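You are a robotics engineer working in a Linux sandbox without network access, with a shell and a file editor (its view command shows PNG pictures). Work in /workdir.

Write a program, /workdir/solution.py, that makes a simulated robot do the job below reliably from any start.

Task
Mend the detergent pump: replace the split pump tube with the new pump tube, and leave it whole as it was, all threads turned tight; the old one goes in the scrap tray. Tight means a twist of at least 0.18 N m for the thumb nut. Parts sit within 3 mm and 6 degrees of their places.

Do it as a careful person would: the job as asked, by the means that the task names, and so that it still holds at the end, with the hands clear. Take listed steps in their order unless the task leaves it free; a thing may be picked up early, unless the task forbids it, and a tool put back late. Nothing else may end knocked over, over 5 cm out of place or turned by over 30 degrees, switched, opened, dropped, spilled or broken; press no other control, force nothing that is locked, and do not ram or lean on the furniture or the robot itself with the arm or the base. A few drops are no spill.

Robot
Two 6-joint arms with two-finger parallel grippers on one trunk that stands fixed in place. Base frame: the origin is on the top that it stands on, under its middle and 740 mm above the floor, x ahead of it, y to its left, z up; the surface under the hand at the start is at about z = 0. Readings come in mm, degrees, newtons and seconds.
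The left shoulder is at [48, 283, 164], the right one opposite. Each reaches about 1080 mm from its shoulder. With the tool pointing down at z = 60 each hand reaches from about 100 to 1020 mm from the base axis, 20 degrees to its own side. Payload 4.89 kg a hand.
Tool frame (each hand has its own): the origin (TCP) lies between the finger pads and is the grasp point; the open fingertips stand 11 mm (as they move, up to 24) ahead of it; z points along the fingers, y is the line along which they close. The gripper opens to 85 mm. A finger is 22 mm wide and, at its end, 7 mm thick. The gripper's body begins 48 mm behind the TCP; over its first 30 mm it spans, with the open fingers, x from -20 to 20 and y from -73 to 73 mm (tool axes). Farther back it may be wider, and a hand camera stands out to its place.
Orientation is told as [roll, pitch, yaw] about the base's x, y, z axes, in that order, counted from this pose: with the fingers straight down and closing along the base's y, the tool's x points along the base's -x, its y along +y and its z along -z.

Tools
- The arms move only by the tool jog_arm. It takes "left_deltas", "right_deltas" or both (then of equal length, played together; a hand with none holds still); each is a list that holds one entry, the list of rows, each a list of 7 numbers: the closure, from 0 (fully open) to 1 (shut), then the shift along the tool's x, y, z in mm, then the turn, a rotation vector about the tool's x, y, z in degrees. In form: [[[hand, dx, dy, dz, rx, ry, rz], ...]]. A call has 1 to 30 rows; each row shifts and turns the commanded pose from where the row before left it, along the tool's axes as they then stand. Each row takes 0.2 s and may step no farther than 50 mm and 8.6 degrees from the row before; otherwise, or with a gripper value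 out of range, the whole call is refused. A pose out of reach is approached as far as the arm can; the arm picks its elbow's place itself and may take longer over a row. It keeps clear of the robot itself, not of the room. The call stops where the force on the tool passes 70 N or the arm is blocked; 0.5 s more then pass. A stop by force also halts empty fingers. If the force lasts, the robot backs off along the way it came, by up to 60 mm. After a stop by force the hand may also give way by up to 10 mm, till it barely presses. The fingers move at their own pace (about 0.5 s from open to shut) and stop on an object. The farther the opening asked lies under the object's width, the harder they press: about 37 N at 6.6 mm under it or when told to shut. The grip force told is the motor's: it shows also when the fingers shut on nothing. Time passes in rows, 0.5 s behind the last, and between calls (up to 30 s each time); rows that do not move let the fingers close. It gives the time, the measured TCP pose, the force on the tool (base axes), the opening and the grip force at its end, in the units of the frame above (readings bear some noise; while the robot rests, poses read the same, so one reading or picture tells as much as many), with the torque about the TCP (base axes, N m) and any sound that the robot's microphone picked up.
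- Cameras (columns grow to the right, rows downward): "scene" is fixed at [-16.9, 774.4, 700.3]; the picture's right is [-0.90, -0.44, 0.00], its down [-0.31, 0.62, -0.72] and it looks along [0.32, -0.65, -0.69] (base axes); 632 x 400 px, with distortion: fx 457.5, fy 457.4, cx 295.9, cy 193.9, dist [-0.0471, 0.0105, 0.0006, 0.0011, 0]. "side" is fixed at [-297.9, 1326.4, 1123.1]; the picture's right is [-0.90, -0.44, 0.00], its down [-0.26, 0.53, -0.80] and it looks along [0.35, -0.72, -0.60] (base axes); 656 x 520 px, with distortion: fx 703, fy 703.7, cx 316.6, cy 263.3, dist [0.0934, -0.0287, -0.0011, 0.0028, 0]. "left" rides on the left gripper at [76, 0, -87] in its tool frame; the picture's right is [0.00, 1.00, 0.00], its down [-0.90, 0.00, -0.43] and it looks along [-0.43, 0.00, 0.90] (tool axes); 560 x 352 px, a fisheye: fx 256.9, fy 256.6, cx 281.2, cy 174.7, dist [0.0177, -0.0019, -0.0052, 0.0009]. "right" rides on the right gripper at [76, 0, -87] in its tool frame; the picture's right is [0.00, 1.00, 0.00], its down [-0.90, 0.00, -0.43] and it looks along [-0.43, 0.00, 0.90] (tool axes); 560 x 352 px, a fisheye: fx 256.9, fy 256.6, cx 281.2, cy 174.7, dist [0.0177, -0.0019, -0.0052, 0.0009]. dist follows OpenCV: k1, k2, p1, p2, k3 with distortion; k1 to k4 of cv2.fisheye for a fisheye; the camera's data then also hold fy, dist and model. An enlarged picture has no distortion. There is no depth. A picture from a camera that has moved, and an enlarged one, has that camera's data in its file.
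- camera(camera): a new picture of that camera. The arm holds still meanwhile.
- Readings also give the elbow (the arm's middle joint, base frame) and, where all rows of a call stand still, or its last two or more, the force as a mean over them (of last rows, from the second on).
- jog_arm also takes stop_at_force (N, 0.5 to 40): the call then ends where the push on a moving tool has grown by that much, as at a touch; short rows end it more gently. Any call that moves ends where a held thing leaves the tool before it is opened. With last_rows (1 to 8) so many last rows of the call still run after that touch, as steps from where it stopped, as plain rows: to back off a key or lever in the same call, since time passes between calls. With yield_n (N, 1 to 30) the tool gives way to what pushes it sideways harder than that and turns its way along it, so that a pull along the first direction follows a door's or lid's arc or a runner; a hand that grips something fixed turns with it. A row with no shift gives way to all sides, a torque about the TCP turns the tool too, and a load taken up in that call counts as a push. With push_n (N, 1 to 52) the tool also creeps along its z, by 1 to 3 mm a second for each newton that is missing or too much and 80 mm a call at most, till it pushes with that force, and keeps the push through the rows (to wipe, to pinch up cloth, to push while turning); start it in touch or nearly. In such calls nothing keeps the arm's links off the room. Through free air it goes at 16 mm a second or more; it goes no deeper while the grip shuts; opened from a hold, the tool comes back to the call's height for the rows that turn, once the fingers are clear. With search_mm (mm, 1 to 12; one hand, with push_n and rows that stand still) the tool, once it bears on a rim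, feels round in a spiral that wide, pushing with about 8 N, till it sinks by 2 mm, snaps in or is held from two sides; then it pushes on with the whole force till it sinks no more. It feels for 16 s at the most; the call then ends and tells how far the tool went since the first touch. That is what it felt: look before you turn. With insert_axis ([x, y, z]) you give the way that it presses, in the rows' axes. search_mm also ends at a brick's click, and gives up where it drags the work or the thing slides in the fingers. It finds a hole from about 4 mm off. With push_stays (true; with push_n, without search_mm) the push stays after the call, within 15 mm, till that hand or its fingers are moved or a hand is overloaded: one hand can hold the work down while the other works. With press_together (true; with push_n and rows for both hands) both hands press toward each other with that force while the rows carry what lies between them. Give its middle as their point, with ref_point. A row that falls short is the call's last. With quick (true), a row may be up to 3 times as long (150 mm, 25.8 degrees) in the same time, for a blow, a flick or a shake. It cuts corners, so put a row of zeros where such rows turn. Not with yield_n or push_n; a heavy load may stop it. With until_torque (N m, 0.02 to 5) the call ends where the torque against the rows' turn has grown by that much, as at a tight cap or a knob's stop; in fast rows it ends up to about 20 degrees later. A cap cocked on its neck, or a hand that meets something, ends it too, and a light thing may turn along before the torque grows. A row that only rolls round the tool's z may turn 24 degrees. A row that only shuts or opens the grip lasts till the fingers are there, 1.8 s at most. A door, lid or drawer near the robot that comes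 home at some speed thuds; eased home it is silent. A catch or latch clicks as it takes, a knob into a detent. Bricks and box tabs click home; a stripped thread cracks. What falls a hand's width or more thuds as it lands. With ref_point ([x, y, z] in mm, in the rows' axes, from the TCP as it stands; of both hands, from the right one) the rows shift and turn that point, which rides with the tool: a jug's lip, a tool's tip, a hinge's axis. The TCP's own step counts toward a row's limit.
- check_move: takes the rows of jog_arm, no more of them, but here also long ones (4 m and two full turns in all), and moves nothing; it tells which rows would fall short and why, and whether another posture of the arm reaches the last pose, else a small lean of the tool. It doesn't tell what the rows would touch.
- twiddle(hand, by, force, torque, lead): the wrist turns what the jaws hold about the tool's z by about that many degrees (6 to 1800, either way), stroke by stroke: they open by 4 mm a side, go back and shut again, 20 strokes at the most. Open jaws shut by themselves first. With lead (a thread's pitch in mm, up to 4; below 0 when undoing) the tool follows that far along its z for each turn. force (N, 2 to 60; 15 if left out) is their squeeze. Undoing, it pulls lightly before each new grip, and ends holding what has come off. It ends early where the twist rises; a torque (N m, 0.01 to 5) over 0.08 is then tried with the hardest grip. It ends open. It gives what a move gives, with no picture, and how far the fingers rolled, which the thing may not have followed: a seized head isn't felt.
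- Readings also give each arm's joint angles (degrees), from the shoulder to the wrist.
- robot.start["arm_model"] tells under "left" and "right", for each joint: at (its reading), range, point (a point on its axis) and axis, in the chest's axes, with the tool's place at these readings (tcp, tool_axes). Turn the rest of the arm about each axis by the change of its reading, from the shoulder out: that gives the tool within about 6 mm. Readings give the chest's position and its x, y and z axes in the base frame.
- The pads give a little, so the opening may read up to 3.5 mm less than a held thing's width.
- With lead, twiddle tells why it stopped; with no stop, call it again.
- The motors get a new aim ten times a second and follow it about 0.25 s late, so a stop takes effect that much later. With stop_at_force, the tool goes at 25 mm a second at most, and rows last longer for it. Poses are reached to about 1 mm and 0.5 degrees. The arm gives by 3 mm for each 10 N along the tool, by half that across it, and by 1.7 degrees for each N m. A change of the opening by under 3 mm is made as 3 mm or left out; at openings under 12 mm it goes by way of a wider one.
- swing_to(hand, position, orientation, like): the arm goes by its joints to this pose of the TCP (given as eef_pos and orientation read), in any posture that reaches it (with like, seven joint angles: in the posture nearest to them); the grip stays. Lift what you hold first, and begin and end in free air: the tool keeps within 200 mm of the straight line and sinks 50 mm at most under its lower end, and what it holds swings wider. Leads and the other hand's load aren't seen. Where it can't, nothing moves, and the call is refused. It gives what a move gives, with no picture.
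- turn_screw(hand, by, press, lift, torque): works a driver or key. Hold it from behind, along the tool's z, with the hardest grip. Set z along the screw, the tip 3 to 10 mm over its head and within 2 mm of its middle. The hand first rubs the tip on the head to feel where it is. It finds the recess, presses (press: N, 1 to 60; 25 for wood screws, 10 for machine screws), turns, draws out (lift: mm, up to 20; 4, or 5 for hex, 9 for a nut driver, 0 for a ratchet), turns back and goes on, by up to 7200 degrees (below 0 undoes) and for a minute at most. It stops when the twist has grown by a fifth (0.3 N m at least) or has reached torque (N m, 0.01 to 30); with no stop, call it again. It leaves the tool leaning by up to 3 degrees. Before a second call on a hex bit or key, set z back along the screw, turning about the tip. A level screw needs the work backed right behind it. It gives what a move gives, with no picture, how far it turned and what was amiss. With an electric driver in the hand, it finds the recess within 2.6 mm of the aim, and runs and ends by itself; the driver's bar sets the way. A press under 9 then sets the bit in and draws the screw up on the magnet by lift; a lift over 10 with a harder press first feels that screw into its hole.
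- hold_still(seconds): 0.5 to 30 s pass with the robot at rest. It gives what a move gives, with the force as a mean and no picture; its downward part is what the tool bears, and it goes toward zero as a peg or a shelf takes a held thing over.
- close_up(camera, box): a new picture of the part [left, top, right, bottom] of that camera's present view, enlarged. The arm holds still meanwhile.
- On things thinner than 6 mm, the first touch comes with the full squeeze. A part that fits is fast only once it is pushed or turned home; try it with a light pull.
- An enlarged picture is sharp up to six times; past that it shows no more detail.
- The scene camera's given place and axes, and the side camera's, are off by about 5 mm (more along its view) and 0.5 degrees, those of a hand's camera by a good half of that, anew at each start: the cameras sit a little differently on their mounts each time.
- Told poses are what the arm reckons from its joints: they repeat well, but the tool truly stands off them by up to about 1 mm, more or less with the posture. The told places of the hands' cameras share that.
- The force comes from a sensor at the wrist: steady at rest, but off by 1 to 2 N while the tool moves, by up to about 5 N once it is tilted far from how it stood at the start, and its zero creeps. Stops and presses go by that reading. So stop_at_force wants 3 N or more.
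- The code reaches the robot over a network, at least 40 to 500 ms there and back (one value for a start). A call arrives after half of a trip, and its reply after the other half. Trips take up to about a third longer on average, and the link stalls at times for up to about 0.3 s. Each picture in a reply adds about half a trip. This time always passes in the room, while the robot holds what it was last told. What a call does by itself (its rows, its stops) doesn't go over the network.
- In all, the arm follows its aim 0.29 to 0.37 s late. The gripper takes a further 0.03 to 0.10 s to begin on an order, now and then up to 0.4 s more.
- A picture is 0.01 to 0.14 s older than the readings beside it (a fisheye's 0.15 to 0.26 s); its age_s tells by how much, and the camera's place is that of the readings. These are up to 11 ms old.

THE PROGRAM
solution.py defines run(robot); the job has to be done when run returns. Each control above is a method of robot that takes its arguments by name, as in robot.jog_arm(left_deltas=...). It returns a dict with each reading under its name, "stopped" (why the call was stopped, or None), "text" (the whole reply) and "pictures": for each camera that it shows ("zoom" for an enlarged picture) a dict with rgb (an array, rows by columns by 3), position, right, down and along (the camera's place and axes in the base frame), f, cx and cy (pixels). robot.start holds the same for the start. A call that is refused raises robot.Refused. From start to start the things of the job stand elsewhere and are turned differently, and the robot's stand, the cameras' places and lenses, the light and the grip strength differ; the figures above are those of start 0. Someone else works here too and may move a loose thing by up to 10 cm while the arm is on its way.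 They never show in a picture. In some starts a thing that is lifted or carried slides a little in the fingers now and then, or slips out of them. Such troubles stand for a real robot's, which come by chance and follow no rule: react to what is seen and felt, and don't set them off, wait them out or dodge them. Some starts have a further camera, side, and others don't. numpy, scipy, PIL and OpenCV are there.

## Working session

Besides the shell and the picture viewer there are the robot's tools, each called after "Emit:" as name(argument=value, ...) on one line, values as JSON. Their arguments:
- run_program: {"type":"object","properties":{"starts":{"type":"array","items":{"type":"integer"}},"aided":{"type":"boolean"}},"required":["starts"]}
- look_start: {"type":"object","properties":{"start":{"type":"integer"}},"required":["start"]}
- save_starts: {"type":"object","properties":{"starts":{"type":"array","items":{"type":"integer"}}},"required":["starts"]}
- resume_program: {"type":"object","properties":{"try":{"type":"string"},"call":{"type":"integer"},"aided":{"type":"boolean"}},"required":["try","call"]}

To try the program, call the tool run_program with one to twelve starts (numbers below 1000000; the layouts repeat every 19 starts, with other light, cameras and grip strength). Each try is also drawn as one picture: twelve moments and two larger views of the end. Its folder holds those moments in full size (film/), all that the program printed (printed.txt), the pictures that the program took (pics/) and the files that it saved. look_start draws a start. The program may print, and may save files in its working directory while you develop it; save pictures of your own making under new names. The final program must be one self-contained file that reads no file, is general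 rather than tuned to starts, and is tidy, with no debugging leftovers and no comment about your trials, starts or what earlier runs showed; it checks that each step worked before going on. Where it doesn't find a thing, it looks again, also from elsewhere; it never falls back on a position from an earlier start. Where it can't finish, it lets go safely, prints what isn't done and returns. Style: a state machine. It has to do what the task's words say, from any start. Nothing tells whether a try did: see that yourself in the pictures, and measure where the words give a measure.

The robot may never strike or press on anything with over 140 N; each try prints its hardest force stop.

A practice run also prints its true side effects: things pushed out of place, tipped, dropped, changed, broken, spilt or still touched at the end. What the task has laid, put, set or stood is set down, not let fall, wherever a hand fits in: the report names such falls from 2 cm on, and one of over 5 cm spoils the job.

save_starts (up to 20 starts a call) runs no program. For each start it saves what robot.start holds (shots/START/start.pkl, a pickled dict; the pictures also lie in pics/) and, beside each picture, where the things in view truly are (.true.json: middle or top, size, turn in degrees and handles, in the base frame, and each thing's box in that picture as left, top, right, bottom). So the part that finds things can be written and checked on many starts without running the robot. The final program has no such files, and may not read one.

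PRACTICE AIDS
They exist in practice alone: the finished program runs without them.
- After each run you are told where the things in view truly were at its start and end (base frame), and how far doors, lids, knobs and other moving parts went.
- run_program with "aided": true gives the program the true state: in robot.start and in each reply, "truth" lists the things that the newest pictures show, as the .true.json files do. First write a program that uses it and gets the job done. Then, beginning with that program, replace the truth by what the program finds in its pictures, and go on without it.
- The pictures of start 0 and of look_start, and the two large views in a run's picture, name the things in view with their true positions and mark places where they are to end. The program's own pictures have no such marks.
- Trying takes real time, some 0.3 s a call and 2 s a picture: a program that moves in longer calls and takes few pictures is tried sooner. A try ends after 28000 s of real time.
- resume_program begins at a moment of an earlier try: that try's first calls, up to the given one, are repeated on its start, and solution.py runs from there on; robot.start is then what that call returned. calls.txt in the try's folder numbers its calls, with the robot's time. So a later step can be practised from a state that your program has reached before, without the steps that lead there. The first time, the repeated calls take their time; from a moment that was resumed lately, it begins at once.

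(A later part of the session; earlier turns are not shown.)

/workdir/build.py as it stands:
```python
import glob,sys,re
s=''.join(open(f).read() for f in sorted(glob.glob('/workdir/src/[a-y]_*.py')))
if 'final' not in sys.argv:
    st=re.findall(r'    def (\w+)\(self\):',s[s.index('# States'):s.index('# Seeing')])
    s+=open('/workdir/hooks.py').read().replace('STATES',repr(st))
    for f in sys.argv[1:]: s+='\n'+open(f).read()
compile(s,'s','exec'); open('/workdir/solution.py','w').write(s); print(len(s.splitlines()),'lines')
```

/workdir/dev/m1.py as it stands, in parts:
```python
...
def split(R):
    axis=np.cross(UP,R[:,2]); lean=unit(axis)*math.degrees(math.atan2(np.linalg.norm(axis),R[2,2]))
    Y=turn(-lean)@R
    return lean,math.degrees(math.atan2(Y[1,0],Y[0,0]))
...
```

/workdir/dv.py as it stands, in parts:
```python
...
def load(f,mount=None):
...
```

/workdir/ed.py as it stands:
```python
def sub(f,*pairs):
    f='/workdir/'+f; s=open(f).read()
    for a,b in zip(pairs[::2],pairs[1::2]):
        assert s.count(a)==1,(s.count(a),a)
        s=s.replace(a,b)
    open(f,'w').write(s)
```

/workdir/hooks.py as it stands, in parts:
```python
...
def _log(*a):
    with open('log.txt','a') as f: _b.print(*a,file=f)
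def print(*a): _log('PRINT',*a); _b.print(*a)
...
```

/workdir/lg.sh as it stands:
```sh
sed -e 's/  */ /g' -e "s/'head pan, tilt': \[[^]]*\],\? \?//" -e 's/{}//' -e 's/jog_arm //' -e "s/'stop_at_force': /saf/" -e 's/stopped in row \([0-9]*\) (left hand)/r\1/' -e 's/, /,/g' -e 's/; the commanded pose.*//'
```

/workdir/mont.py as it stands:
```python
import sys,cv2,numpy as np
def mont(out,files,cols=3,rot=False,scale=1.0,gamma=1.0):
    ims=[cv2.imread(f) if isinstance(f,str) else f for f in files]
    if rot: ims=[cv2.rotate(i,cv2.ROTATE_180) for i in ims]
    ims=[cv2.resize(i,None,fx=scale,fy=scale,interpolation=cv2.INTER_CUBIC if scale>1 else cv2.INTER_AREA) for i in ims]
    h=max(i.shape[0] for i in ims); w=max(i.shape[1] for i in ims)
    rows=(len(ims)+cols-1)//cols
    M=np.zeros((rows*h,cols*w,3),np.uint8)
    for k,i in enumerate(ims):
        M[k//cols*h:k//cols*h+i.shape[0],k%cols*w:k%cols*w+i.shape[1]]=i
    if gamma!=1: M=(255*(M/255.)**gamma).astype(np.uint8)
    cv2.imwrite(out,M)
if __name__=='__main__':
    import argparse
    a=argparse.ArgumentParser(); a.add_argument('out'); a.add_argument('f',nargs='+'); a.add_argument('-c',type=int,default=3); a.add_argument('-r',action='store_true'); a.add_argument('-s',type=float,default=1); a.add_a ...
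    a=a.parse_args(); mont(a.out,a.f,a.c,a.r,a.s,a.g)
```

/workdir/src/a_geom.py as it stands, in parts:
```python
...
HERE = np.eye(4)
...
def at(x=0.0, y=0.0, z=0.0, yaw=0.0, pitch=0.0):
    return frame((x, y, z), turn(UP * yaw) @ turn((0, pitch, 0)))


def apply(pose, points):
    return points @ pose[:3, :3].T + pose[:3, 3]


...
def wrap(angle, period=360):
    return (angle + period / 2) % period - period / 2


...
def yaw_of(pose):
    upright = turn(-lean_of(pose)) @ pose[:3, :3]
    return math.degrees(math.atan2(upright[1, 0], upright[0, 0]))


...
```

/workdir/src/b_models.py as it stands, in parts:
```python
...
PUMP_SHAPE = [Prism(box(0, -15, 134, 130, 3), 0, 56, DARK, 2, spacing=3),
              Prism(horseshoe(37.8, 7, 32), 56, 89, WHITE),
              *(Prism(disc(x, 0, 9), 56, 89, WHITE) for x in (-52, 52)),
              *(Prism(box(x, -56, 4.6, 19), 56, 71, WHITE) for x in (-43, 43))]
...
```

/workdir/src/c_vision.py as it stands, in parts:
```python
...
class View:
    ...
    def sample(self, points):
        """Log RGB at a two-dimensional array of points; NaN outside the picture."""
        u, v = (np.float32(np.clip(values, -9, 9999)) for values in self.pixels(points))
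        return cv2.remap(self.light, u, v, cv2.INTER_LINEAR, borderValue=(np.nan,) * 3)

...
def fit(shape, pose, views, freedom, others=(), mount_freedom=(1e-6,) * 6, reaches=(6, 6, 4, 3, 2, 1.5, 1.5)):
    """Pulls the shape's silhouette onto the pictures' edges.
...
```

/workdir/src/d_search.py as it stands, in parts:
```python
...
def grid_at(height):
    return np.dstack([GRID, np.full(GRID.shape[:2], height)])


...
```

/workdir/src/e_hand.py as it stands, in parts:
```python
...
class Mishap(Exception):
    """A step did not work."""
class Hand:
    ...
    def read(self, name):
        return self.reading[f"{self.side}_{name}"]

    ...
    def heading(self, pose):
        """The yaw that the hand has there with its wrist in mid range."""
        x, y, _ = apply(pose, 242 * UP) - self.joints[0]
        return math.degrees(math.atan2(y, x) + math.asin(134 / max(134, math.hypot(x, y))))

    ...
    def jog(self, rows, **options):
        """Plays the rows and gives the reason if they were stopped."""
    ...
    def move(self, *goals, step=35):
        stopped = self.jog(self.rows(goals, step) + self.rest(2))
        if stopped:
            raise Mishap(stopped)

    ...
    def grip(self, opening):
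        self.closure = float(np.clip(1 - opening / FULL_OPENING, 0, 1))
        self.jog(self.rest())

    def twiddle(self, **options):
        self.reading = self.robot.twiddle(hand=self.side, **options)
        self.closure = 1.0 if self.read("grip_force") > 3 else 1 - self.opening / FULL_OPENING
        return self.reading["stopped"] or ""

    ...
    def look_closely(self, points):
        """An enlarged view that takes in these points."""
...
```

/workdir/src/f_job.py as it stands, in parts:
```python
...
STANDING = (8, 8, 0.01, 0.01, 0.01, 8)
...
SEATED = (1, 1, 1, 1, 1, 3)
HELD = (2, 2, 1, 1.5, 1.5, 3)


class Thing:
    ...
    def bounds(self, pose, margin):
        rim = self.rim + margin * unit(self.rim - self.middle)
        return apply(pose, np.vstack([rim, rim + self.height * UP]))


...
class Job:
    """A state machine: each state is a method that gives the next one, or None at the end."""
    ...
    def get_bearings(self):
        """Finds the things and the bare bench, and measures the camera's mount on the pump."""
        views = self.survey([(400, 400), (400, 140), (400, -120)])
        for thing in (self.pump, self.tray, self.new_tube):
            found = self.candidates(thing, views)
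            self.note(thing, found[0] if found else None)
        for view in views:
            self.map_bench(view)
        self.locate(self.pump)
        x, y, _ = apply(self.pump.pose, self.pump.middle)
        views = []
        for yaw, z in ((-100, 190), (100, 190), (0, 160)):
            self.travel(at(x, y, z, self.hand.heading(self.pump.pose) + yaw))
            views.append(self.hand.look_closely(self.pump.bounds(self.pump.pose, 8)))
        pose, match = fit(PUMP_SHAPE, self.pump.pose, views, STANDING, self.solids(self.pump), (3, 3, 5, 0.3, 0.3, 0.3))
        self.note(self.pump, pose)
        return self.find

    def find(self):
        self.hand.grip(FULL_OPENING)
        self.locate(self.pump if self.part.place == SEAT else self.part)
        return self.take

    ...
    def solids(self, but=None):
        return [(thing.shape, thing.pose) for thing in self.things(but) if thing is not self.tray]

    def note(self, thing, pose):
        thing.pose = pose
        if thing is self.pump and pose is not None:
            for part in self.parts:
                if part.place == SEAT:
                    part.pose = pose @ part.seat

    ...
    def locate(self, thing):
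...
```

```bash
cd /workdir && python3 - <<'E'
from ed import sub
s=open('src/f_job.py').read()
a=s.index("        self.locate(self.pump)\n        x, y, _ = apply"); b=s.index("    def find(self)")
sub('src/f_job.py',s[a:b],'''        return self.calibrate

    def calibrate(self):
        """Measures how the camera sits on the hand, from views all round the pump."""
        pump, hand, views = self.pump, self.hand, []
        if pump.pose is None:
            raise Mishap("the pump is not to be seen")
        for yaw, z in ((0, 200), (-120, 200), (-120, 142), (0, 142), (120, 142), (120, 200)):
            x, y, _ = apply(pump.pose, pump.middle)
            hand.move(at(x, y, z, hand.heading(pump.pose) + yaw) @ at(15))
            views.append(hand.look_closely(pump.bounds(pump.pose, 10)))
            hand.mount[:] = HERE
            pose, match = fit(PUMP_SHAPE, pump.pose, views, STANDING, self.solids(pump), MOUNT, (10, 8, 6, 4, 3, 2, 1.5, 1.5))
            self.note(pump, pose)
        if match < pump.match:
            raise Mishap("the pump is not where it seemed to be")
        return self.find

''',"HELD = (2, 2, 1, 1.5, 1.5, 3)\n","HELD = (2, 2, 1, 1.5, 1.5, 3)\nMOUNT = (3, 3, 5, 0.3, 0.3, 0.3)\n")
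E
cat > x1.py <<'E'
def _exp(self):
    h=self.hand
    def sweep(d,n,tag):
        h.grip(0); out=[]; y0=yaw_of(h.pose); m0=h.read('moment')[2]
        for i in range(n):
            h.jog([[1,0,0,0,0,0,d]]); out.append('%.1f:%.2f'%(wrap(y0-yaw_of(h.pose)),h.read('moment')[2]-m0))
        _log('SWEEP',tag,h.opening,' '.join(out))
    sweep(-1.5,16,'initial undo')
    h.twiddle(by=-200,lead=-1,force=20,torque=.6)
    _log('SWEEP',h.twiddle(by=1800,lead=1,force=20,torque=.3),h.reading['text'][-300:])
    sweep(-1.5,22,'undo after twiddle')
    h.twiddle(by=1800,lead=1,force=20,torque=.3)
    h.grip(0); y0=yaw_of(h.pose)
    _log('SWEEP',h.jog([[1,0,0,0,0,0,.7]]*30,until_torque=.22),wrap(y0-yaw_of(h.pose)),h.read('moment'))
    sweep(2,25,'on')
    h.grip(42); h.move(at(z=40)@h.pose); self.in_hand=None; self.locate(self.pump)
Job.unscrew=_exp
E
python3 build.py x1.py
```

```text
874 lines
```

Emit:
run_program(starts=[0,6,3], aided=true)

```text
start 0: the program ran to its end; ended at 194 s after 111 calls; force stops 0; side effects: none; picture: runs/010_start0/film.png
truly, at the start (base frame, mm): pump body middle [334.0, 22.0, 53.0], turned -40.0 degrees; new pump tube middle [286.0, 444.0, 22.0], turned 59.0 degrees; pump rotor middle [344.0, 34.0, 73.0], turned -40.0 degrees; pump cover middle [344.0, 34.0, 100.0], turned -40.0 degrees; thumb nut middle [304.0, 67.0, 103.0], turned -40.0 degrees; thumb nut middle [384.0, 0.0, 103.0], turned -40.0 degrees; split pump tube middle [329.0, 16.0, 74.0], turned -40.0 degrees; scrap top [326.0, -208.0, 4.0], turned -83.0 degrees; pump leaflet middle [599.0, 114.0, 133.0], turned -92.0 degrees; scrap tray middle [326.0, -208.0, 15.0], turned -83.0 degrees; spares board middle [329.0, 355.0, 4.0], turned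 -82.0 degrees
truly, at the end (base frame, mm): pump body middle [335.0, 26.0, 53.0], turned -45.0 degrees; new pump tube middle [286.0, 444.0, 22.0], turned 59.0 degrees; pump rotor middle [346.0, 37.0, 73.0], turned -45.0 degrees; pump cover middle [346.0, 37.0, 100.0], turned -45.0 degrees; thumb nut middle [309.0, 74.0, 103.0], turned -45.0 degrees; thumb nut middle [383.0, 0.0, 103.0], turned -80.0 degrees; split pump tube middle [329.0, 20.0, 74.0], turned -45.0 degrees; scrap top [326.0, -208.0, 4.0], turned -83.0 degrees; pump leaflet middle [599.0, 114.0, 133.0], turned -92.0 degrees; scrap tray middle [326.0, -208.0, 15.0], turned -83.0 degrees; spares board middle [329.0, 355.0, 4.0], turned -82.0 degrees

start 6: the program ran to its end; ended at 179 s after 111 calls; force stops 0; side effects: none; picture: runs/010_start6/film.png
truly, at the start (base frame, mm): pump body middle [329.0, 114.0, 53.0], turned -100.0 degrees; new pump tube middle [211.0, 372.0, 24.0], turned -132.0 degrees; pump rotor middle [344.0, 112.0, 73.0], turned -100.0 degrees; pump cover middle [344.0, 112.0, 100.0], turned -100.0 degrees; thumb nut middle [353.0, 163.0, 103.0], turned -100.0 degrees; thumb nut middle [335.0, 60.0, 103.0], turned -100.0 degrees; split pump tube middle [321.0, 116.0, 74.0], turned -100.0 degrees; scrap top [299.0, -241.0, 4.0], turned -80.0 degrees; pump leaflet middle [527.0, 61.0, 133.0], turned -91.0 degrees; scrap tray middle [299.0, -241.0, 15.0], turned -80.0 degrees; spares board middle [273.0, 323.0, 4.0], turned -80.0 degrees
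truly, at the end (base frame, mm): pump body middle [329.0, 114.0, 53.0], turned -100.0 degrees; new pump tube middle [211.0, 372.0, 24.0], turned -132.0 degrees; pump rotor middle [343.0, 111.0, 73.0], turned -100.0 degrees; pump cover middle [343.0, 111.0, 100.0], turned -100.0 degrees; thumb nut middle [353.0, 162.0, 103.0], turned -100.0 degrees; thumb nut middle [334.0, 60.0, 103.0], turned -133.0 degrees; split pump tube middle [320.0, 115.0, 74.0], turned -100.0 degrees; scrap top [299.0, -241.0, 4.0], turned -80.0 degrees; pump leaflet middle [527.0, 61.0, 133.0], turned -91.0 degrees; spares board middle [273.0, 323.0, 4.0], turned -80.0 degrees; scrap tray middle [299.0, -241.0, 15.0], turned -80.0 degrees

start 3: the program ran to its end; ended at 211 s after 111 calls; force stops 0; side effects: none; picture: runs/010_start3/film.png
truly, at the start (base frame, mm): pump body middle [235.0, 147.0, 53.0], turned -139.0 degrees; new pump tube middle [324.0, 357.0, 24.0], turned 142.0 degrees; pump rotor middle [245.0, 136.0, 73.0], turned -139.0 degrees; pump cover middle [245.0, 136.0, 100.0], turned -139.0 degrees; thumb nut middle [284.0, 170.0, 103.0], turned -139.0 degrees; thumb nut middle [206.0, 102.0, 103.0], turned -139.0 degrees; split pump tube middle [230.0, 154.0, 74.0], turned -139.0 degrees; scrap top [322.0, -148.0, 4.0], turned -112.0 degrees; pump leaflet middle [574.0, 9.0, 133.0], turned -92.0 degrees; scrap tray middle [322.0, -148.0, 15.0], turned -112.0 degrees; spares board middle [320.0, 346.0, 4.0], turned -91.0 degrees
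truly, at the end (base frame, mm): pump body middle [235.0, 148.0, 53.0], turned -142.0 degrees; new pump tube middle [324.0, 357.0, 24.0], turned 142.0 degrees; pump rotor middle [244.0, 136.0, 73.0], turned -142.0 degrees; pump cover middle [244.0, 136.0, 100.0], turned -142.0 degrees; thumb nut middle [285.0, 168.0, 103.0], turned -142.0 degrees; thumb nut middle [203.0, 105.0, 103.0], turned -175.0 degrees; split pump tube middle [230.0, 155.0, 74.0], turned -142.0 degrees; scrap top [322.0, -148.0, 4.0], turned -112.0 degrees; spares board middle [320.0, 346.0, 4.0], turned -91.0 degrees; scrap tray middle [322.0, -148.0, 15.0], turned -112.0 degrees; pump leaflet middle [574.0, 9.0, 133.0], turned -92.0 degrees
```

```bash
cd /workdir && for s in 0 6 3; do grep -E 'FIT pump body|SWEEP|sound|twiddle' runs/010_start$s/log.txt | sh lg.sh | sed 's/moved \[[^]]*\]//' | tail -n +8 | cut -c1-330;  tail -1 runs/010_start$s/log.txt; done
```

```text
 FIT pump body STANDING [11,14,17,20,23] q 0.85 [344.6 33.3 0. -40.3 0. -0. ]  ERR [ 0.9 -0.2 -0.5 -0.3] tilt 0
 FIT pump body STANDING [11,14,17,20,23,26] q 0.84 [344.6 33.3 0. -40.3 0. -0. ]  ERR [ 0.9 -0.2 -0.5 -0.3] tilt 0
 FIT pump body STANDING [30] q 0.87 [344.6 33.2 0. -40.3 0. -0. ]  ERR [ 1. -0.3 -0.5 -0.3] tilt 0
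SWEEP initial undo 25.6 -1.3:-0.13 -2.9:-0.13 -4.5:-0.12 -5.9:-0.09 -7.4:-0.10 -9.0:-0.10 -10.5:-0.07 -12.1:-0.08 -13.8:-0.07 -15.0:-0.06 -16.6:-0.05 -18.0:-0.05 -19.6:-0.04 -21.1:-0.04 -22.5:-0.04 -24.1:-0.05
 #53 twiddle {'hand': 'left','by': -200,'lead': -1,'force': 20,'torque': 0.6} t 95.9 [384.9,0.3,120.9] [-0.4,0.4,3.5] F [0.2,0.1,0.0] M [0.0,0.02,0.01] w 38.9 0.0 J6 40.9 {'fingers rolled': -200.0,'strokes': 3}
 #54 twiddle {'hand': 'left','by': 1800,'lead': 1,'force': 20,'torque': 0.3} t 121.2 [384.1,-0.0,119.9] [-0.2,0.1,2.7] F [-0.3,0.5,-0.5] M [-0.06,-0.05,0.0] w 38.3 0.1 J6 40.3 STOP the twist at the wrist rose to the torque asked for {'fingers rolled': 238.0,'strokes': 4}
SWEEP the twist at the wrist rose to the torque asked for _force: 0.2
SWEEP undo after twiddle 25.6 -0.7:-0.26 -2.3:-0.28 -3.8:-0.20 -5.5:-0.17 -6.8:-0.30 -8.2:-0.42 -9.6:-0.42 -11.2:-0.36 -12.7:-0.35 -14.5:-0.33 -15.9:-0.30 -17.2:-0.21 -18.9:-0.25 -20.4:-0.24 -22.0:-0.14 -23.4:-0.17 -25.0:-0.20 -26.5:-0.14 -27.9:-0.20 -29.4:-0.19 -31.0:-0.20 -32.5:-0.19
 #78 twiddle {'hand': 'left','by': 1800,'lead': 1,'force': 20,'torque': 0.3} t 157.1 [384.4,0.3,120.0] [-0.2,0.3,14.1] F [-0.3,0.2,0.3] M [-0.02,-0.06,0.01] w 38.9 0.1 J6 51.6 STOP the twist at the wrist rose to the torque asked for {'fingers rolled': 9.0,'strokes': 2}
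SWEEP r3: the torque grew by the amount asked
SWEEP on 26.5 1.1:0.48 3.3:0.51 4.9:0.55 7.1:0.47 9.0:0.59 11.0:0.43 12.9:0.63 14.7:0.73 16.9:0.64 19.0:0.55 21.0:0.47 22.9:0.65 25.1:0.54 26.8:0.64 28.8:0.67 30.9:0.67 32.9:0.52 35.1:0.57 37.2:0.53 38.8:0.51 41.3:0.36 43.3:0.24 45.2:0.41 47.5:0.39 49.2:0.37
 FIT pump body STANDING [111] q 0.80 [346.5 36.4 0. -44.7 0. -0. ]  ERR [ 0.8 -0.2 -0.5 0.3] tilt 0
END mount [ 2.4 -0.7  7.1]
 FIT pump body STANDING [11,14,17,20,23] q 0.84 [343.3 111.7 0. -99.6 -0. -0. ]  ERR [-0.5 0.3 -0.5 0.4] tilt 0
 FIT pump body STANDING [11,14,17,20,23,26] q 0.86 [343.3 111.7 0. -99.6 -0. -0. ]  ERR [-0.5 0.3 -0.5 0.4] tilt 0
 FIT pump body STANDING [30] q 0.93 [343.6 111.4 0. -99.5 -0. -0. ]  ERR [-0.2 0. -0.5 0.5] tilt 0
SWEEP initial undo 26.9 -1.1:-0.18 -2.6:-0.13 -4.1:-0.13 -5.6:-0.15 -7.0:-0.15 -8.7:-0.14 -10.3:-0.15 -11.9:-0.14 -13.3:-0.13 -14.8:-0.07 -16.2:-0.11 -17.7:-0.10 -19.2:-0.10 -20.8:-0.08 -22.4:-0.11 -23.8:-0.10
 #53 twiddle {'hand': 'left','by': -200,'lead': -1,'force': 20,'torque': 0.6} t 87.0 [335.4,60.5,120.5] [-0.5,0.1,4.4] F [0.2,0.0,-0.5] M [0.0,0.02,0.0] w 40.3 0.0 J6 39.4 {'fingers rolled': -200.0,'strokes': 3}
 #54 twiddle {'hand': 'left','by': 1800,'lead': 1,'force': 20,'torque': 0.3} t 113.9 [334.7,60.2,119.9] [-0.5,-0.2,-18.6] F [0.4,0.0,-0.4] M [-0.03,0.04,0.01] w 40.0 0.0 J6 16.5 STOP the twist at the wrist rose to the torque asked for {'fingers rolled': 257.0,'strokes': 4}
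SWEEP the twist at the wrist rose to the torque asked for rce: 0.1
SWEEP undo after twiddle 25.9 -0.6:-0.44 -2.2:-0.44 -3.8:-0.31 -5.3:-0.30 -6.5:-0.28 -8.1:-0.35 -9.7:-0.32 -11.4:-0.25 -13.0:-0.25 -14.2:-0.14 -16.0:-0.24 -17.3:-0.15 -19.1:-0.07 -20.5:-0.14 -21.9:-0.14 -23.6:-0.14 -25.0:-0.07 -26.7:-0.08 -28.1:-0.08 -29.7:-0.10 -31.1:-0.05 -32.6:-0.05
 #78 twiddle {'hand': 'left','by': 1800,'lead': 1,'force': 20,'torque': 0.3} t 147.6 [335.4,60.1,119.6] [-0.3,0.2,-8.8] F [-0.4,-0.3,0.0] M [0.06,-0.07,0.02] w 38.7 0.0 J6 26.4 STOP the twist at the wrist rose to the torque asked for {'fingers rolled': 8.0,'strokes': 2}
SWEEP r3: the torque grew by the amount asked
SWEEP on 25.9 1.0:0.40 3.2:0.36 4.8:0.44 6.9:0.40 8.8:0.43 10.7:0.55 12.8:0.56 14.7:0.45 16.7:0.65 18.6:0.53 20.6:0.51 22.8:0.55 24.8:0.46 27.0:0.38 29.1:0.39 31.0:0.29 33.2:0.31 35.1:0.35 37.1:0.31 39.4:0.26 41.3:0.24 43.5:0.20 45.4:0.11 47.6:0.02 49.5:0.20
 FIT pump body STANDING [111] q 0.93 [ 342.9 111.2 0. -100.1 -0. -0. ]  ERR [-0.8 -0.2 -0.5 -0.1] tilt 0
END mount [-3.1  1.1  9.6]
 FIT pump body STANDING [11,14,17,20,23] q 0.83 [ 245.4 136.8 0. -139.1 0. 0. ]  ERR [ 0.6 1.1 -0.5 -0.1] tilt 0
 FIT pump body STANDING [11,14,17,20,23,26] q 0.82 [ 245.4 136.7 0. -139.2 -0. 0. ]  ERR [ 0.6 1. -0.5 -0.2] tilt 0
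 FIT pump body STANDING [30] q 0.89 [ 245.1 136.5 0. -139.1 -0. 0. ]  ERR [ 0.2 0.9 -0.5 -0.1] tilt 0
SWEEP initial undo 26.7 -1.4:-0.04 -2.9:-0.01 -4.3:-0.03 -5.8:0.00 -7.4:0.01 -8.9:0.04 -10.4:0.07 -11.8:0.01 -13.4:0.08 -15.0:0.08 -16.5:0.03 -18.0:0.04 -19.5:0.04 -20.9:0.04 -22.4:0.07 -24.0:0.07
 #53 twiddle {'hand': 'left','by': -200,'lead': -1,'force': 20,'torque': 0.6} t 102.0 [205.9,102.2,121.3] [-0.1,-0.3,24.9] F [0.0,0.1,0.8] M [-0.02,-0.02,0.01] w 40.5 0.1 J6 67.8 {'fingers rolled': -200.0,'strokes': 3}
 #54 twiddle {'hand': 'left','by': 1800,'lead': 1,'force': 20,'torque': 0.3} t 127.2 [204.6,102.2,120.7] [0.3,-0.4,-50.5] F [0.0,0.0,0.4] M [0.01,0.01,-0.01] w 39.6 0.1 J6 -7.4 STOP the twist at the wrist rose to the torque asked for {'fingers rolled': 241.0,'strokes': 4}
SWEEP the twist at the wrist rose to the torque asked for [34.9,14.5,0.0,33.8,93.3,90.0,34.9]
SWEEP undo after twiddle 25.5 -1.1:-0.07 -2.9:-0.04 -4.2:-0.05 -5.8:0.11 -7.2:0.15 -8.6:0.00 -10.2:0.06 -11.7:0.01 -13.3:0.08 -15.0:0.04 -16.5:0.05 -17.9:0.15 -19.3:0.09 -21.0:0.06 -22.5:0.11 -24.0:0.10 -25.4:0.11 -26.8:0.11 -28.3:0.14 -29.9:0.10 -31.6:0.18 -33.2:0.12
 #78 twiddle {'hand': 'left','by': 1800,'lead': 1,'force': 20,'torque': 0.3} t 168.3 [204.4,102.3,120.6] [0.0,-0.7,-51.2] F [0.0,0.0,0.8] M [-0.01,0.01,0.0] w 38.7 0.0 J6 -8.3 STOP the twist at the wrist rose to the torque asked for {'fingers rolled': 18.0,'strokes': 2}
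SWEEP r3: the torque grew by the amount asked
SWEEP on 25.5 1.1:0.22 3.3:0.28 4.9:0.35 7.0:0.31 9.0:0.29 11.0:0.44 13.0:0.32 14.9:0.51 16.9:0.41 18.9:0.40 20.8:0.41 22.8:0.35 25.0:0.30 27.1:0.34 29.4:0.18 31.3:0.23 33.4:0.22 35.2:0.19 37.1:0.13 39.6:0.13 41.7:0.06 43.5:0.02 45.7:-0.05 47.7:-0.11 49.7:0.06
 FIT pump body STANDING [111] q 0.88 [ 244.3 137.5 -0. -142.1 -0. 0. ]  ERR [ 0.1 1.3 -0.5 -0.1] tilt 0
END mount [-1.7 -2.9  1.3]
```

```bash
cd /workdir && for s in 0 6 3; do python3 - $s <<'E'
import re,sys
o=[]
for l in open(f'runs/010_start{sys.argv[1]}/log.txt'):
    m=re.match(r'\s+#(\d+) (\w+).* M \[.*?, .*?, (.*?)\] w (\S+)',l)
    if m and 35<=int(m[1])<=106: o.append(('\nTW ' if m[2]=='twiddle' else '')+str(round(float(m[3])*100)))
print(' '.join(o),'\n')
E
done; grep -c . runs/010_start3/calls.txt; sed -n '53,55p' runs/010_start3/calls.txt | cut -c1-400
```

```text
1 2 -11 -11 -10 -7 -8 -8 -5 -6 -5 -4 -3 -3 -2 -2 -2 -3 
TW 1 
TW 0 9 -17 -19 -11 -8 -21 -33 -33 -27 -26 -24 -21 -12 -16 -15 -5 -8 -11 -5 -11 -10 -11 -10 
TW 1 3 -11 -14 34 37 41 33 45 29 49 59 50 41 33 51 40 50 53 53 38 43 39 37 22 10 27 25 23 

7 9 -9 -4 -4 -6 -6 -5 -6 -5 -4 2 -2 -1 -1 1 -2 -1 
TW 0 
TW 1 0 -44 -44 -31 -30 -28 -35 -32 -25 -25 -14 -24 -15 -7 -14 -14 -14 -7 -8 -8 -10 -5 -5 
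TW 2 -10 -21 -3 37 33 41 37 40 52 53 42 62 50 48 52 43 35 36 26 28 32 28 23 21 17 8 -1 17 

-6 -7 -11 -8 -10 -7 -6 -3 0 -6 1 1 -4 -3 -3 -3 0 0 
TW 1 
TW -1 -18 -25 -22 -23 -7 -3 -18 -12 -17 -10 -14 -13 -3 -9 -12 -7 -8 -7 -7 -4 -8 0 -6 
TW 0 -4 9 10 32 38 45 41 39 54 42 61 51 50 51 45 40 44 28 33 32 29 23 23 16 12 5 -1 16 

111
53 102.0 s twiddle
54 127.2 s twiddle
55 128.7 s jog_arm
```

```bash
cd /workdir && cat > t5.py <<'E'
from dv import *
ims=[]
for s,ks in ((1,(1,5)),(17,(1,3)),(3,(1,))):
    fs=[l.split()[0][1:] for l in open(f'runs/009_start{s}/log.txt') if ' camera {' in l]
    for k in ks:
        v=load(f'runs/009_start{s}/p{int(fs[k]):03d}.pkl')
        L=v.sample(grid_at(0))
        im=np.nan_to_num(np.exp(L)-25).clip(0,255).astype(np.uint8)[:,:,::-1].copy()
        light=cv2.GaussianBlur(L,(0,0),.8)
        ch=np.hypot(*(cv2.Sobel(light,-1,*a)/8 for a in ((1,0),(0,1)))).max(2)
        dog=abs(light-cv2.GaussianBlur(L,(0,0),1.6)).max(2)
        ims+=[x[:240] for x in (im,cv2.applyColorMap((np.nan_to_num(ch)/.1*255).clip(0,255).astype(np.uint8),cv2.COLORMAP_JET),cv2.applyColorMap((np.nan_to_num(dog)/.04*255).clip(0,255).astype(np.uint8),cv2.COLORMAP_JET))]
mont('v/a.png',ims,3)
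E
python3 t5.py
```

```text
(no output)
```

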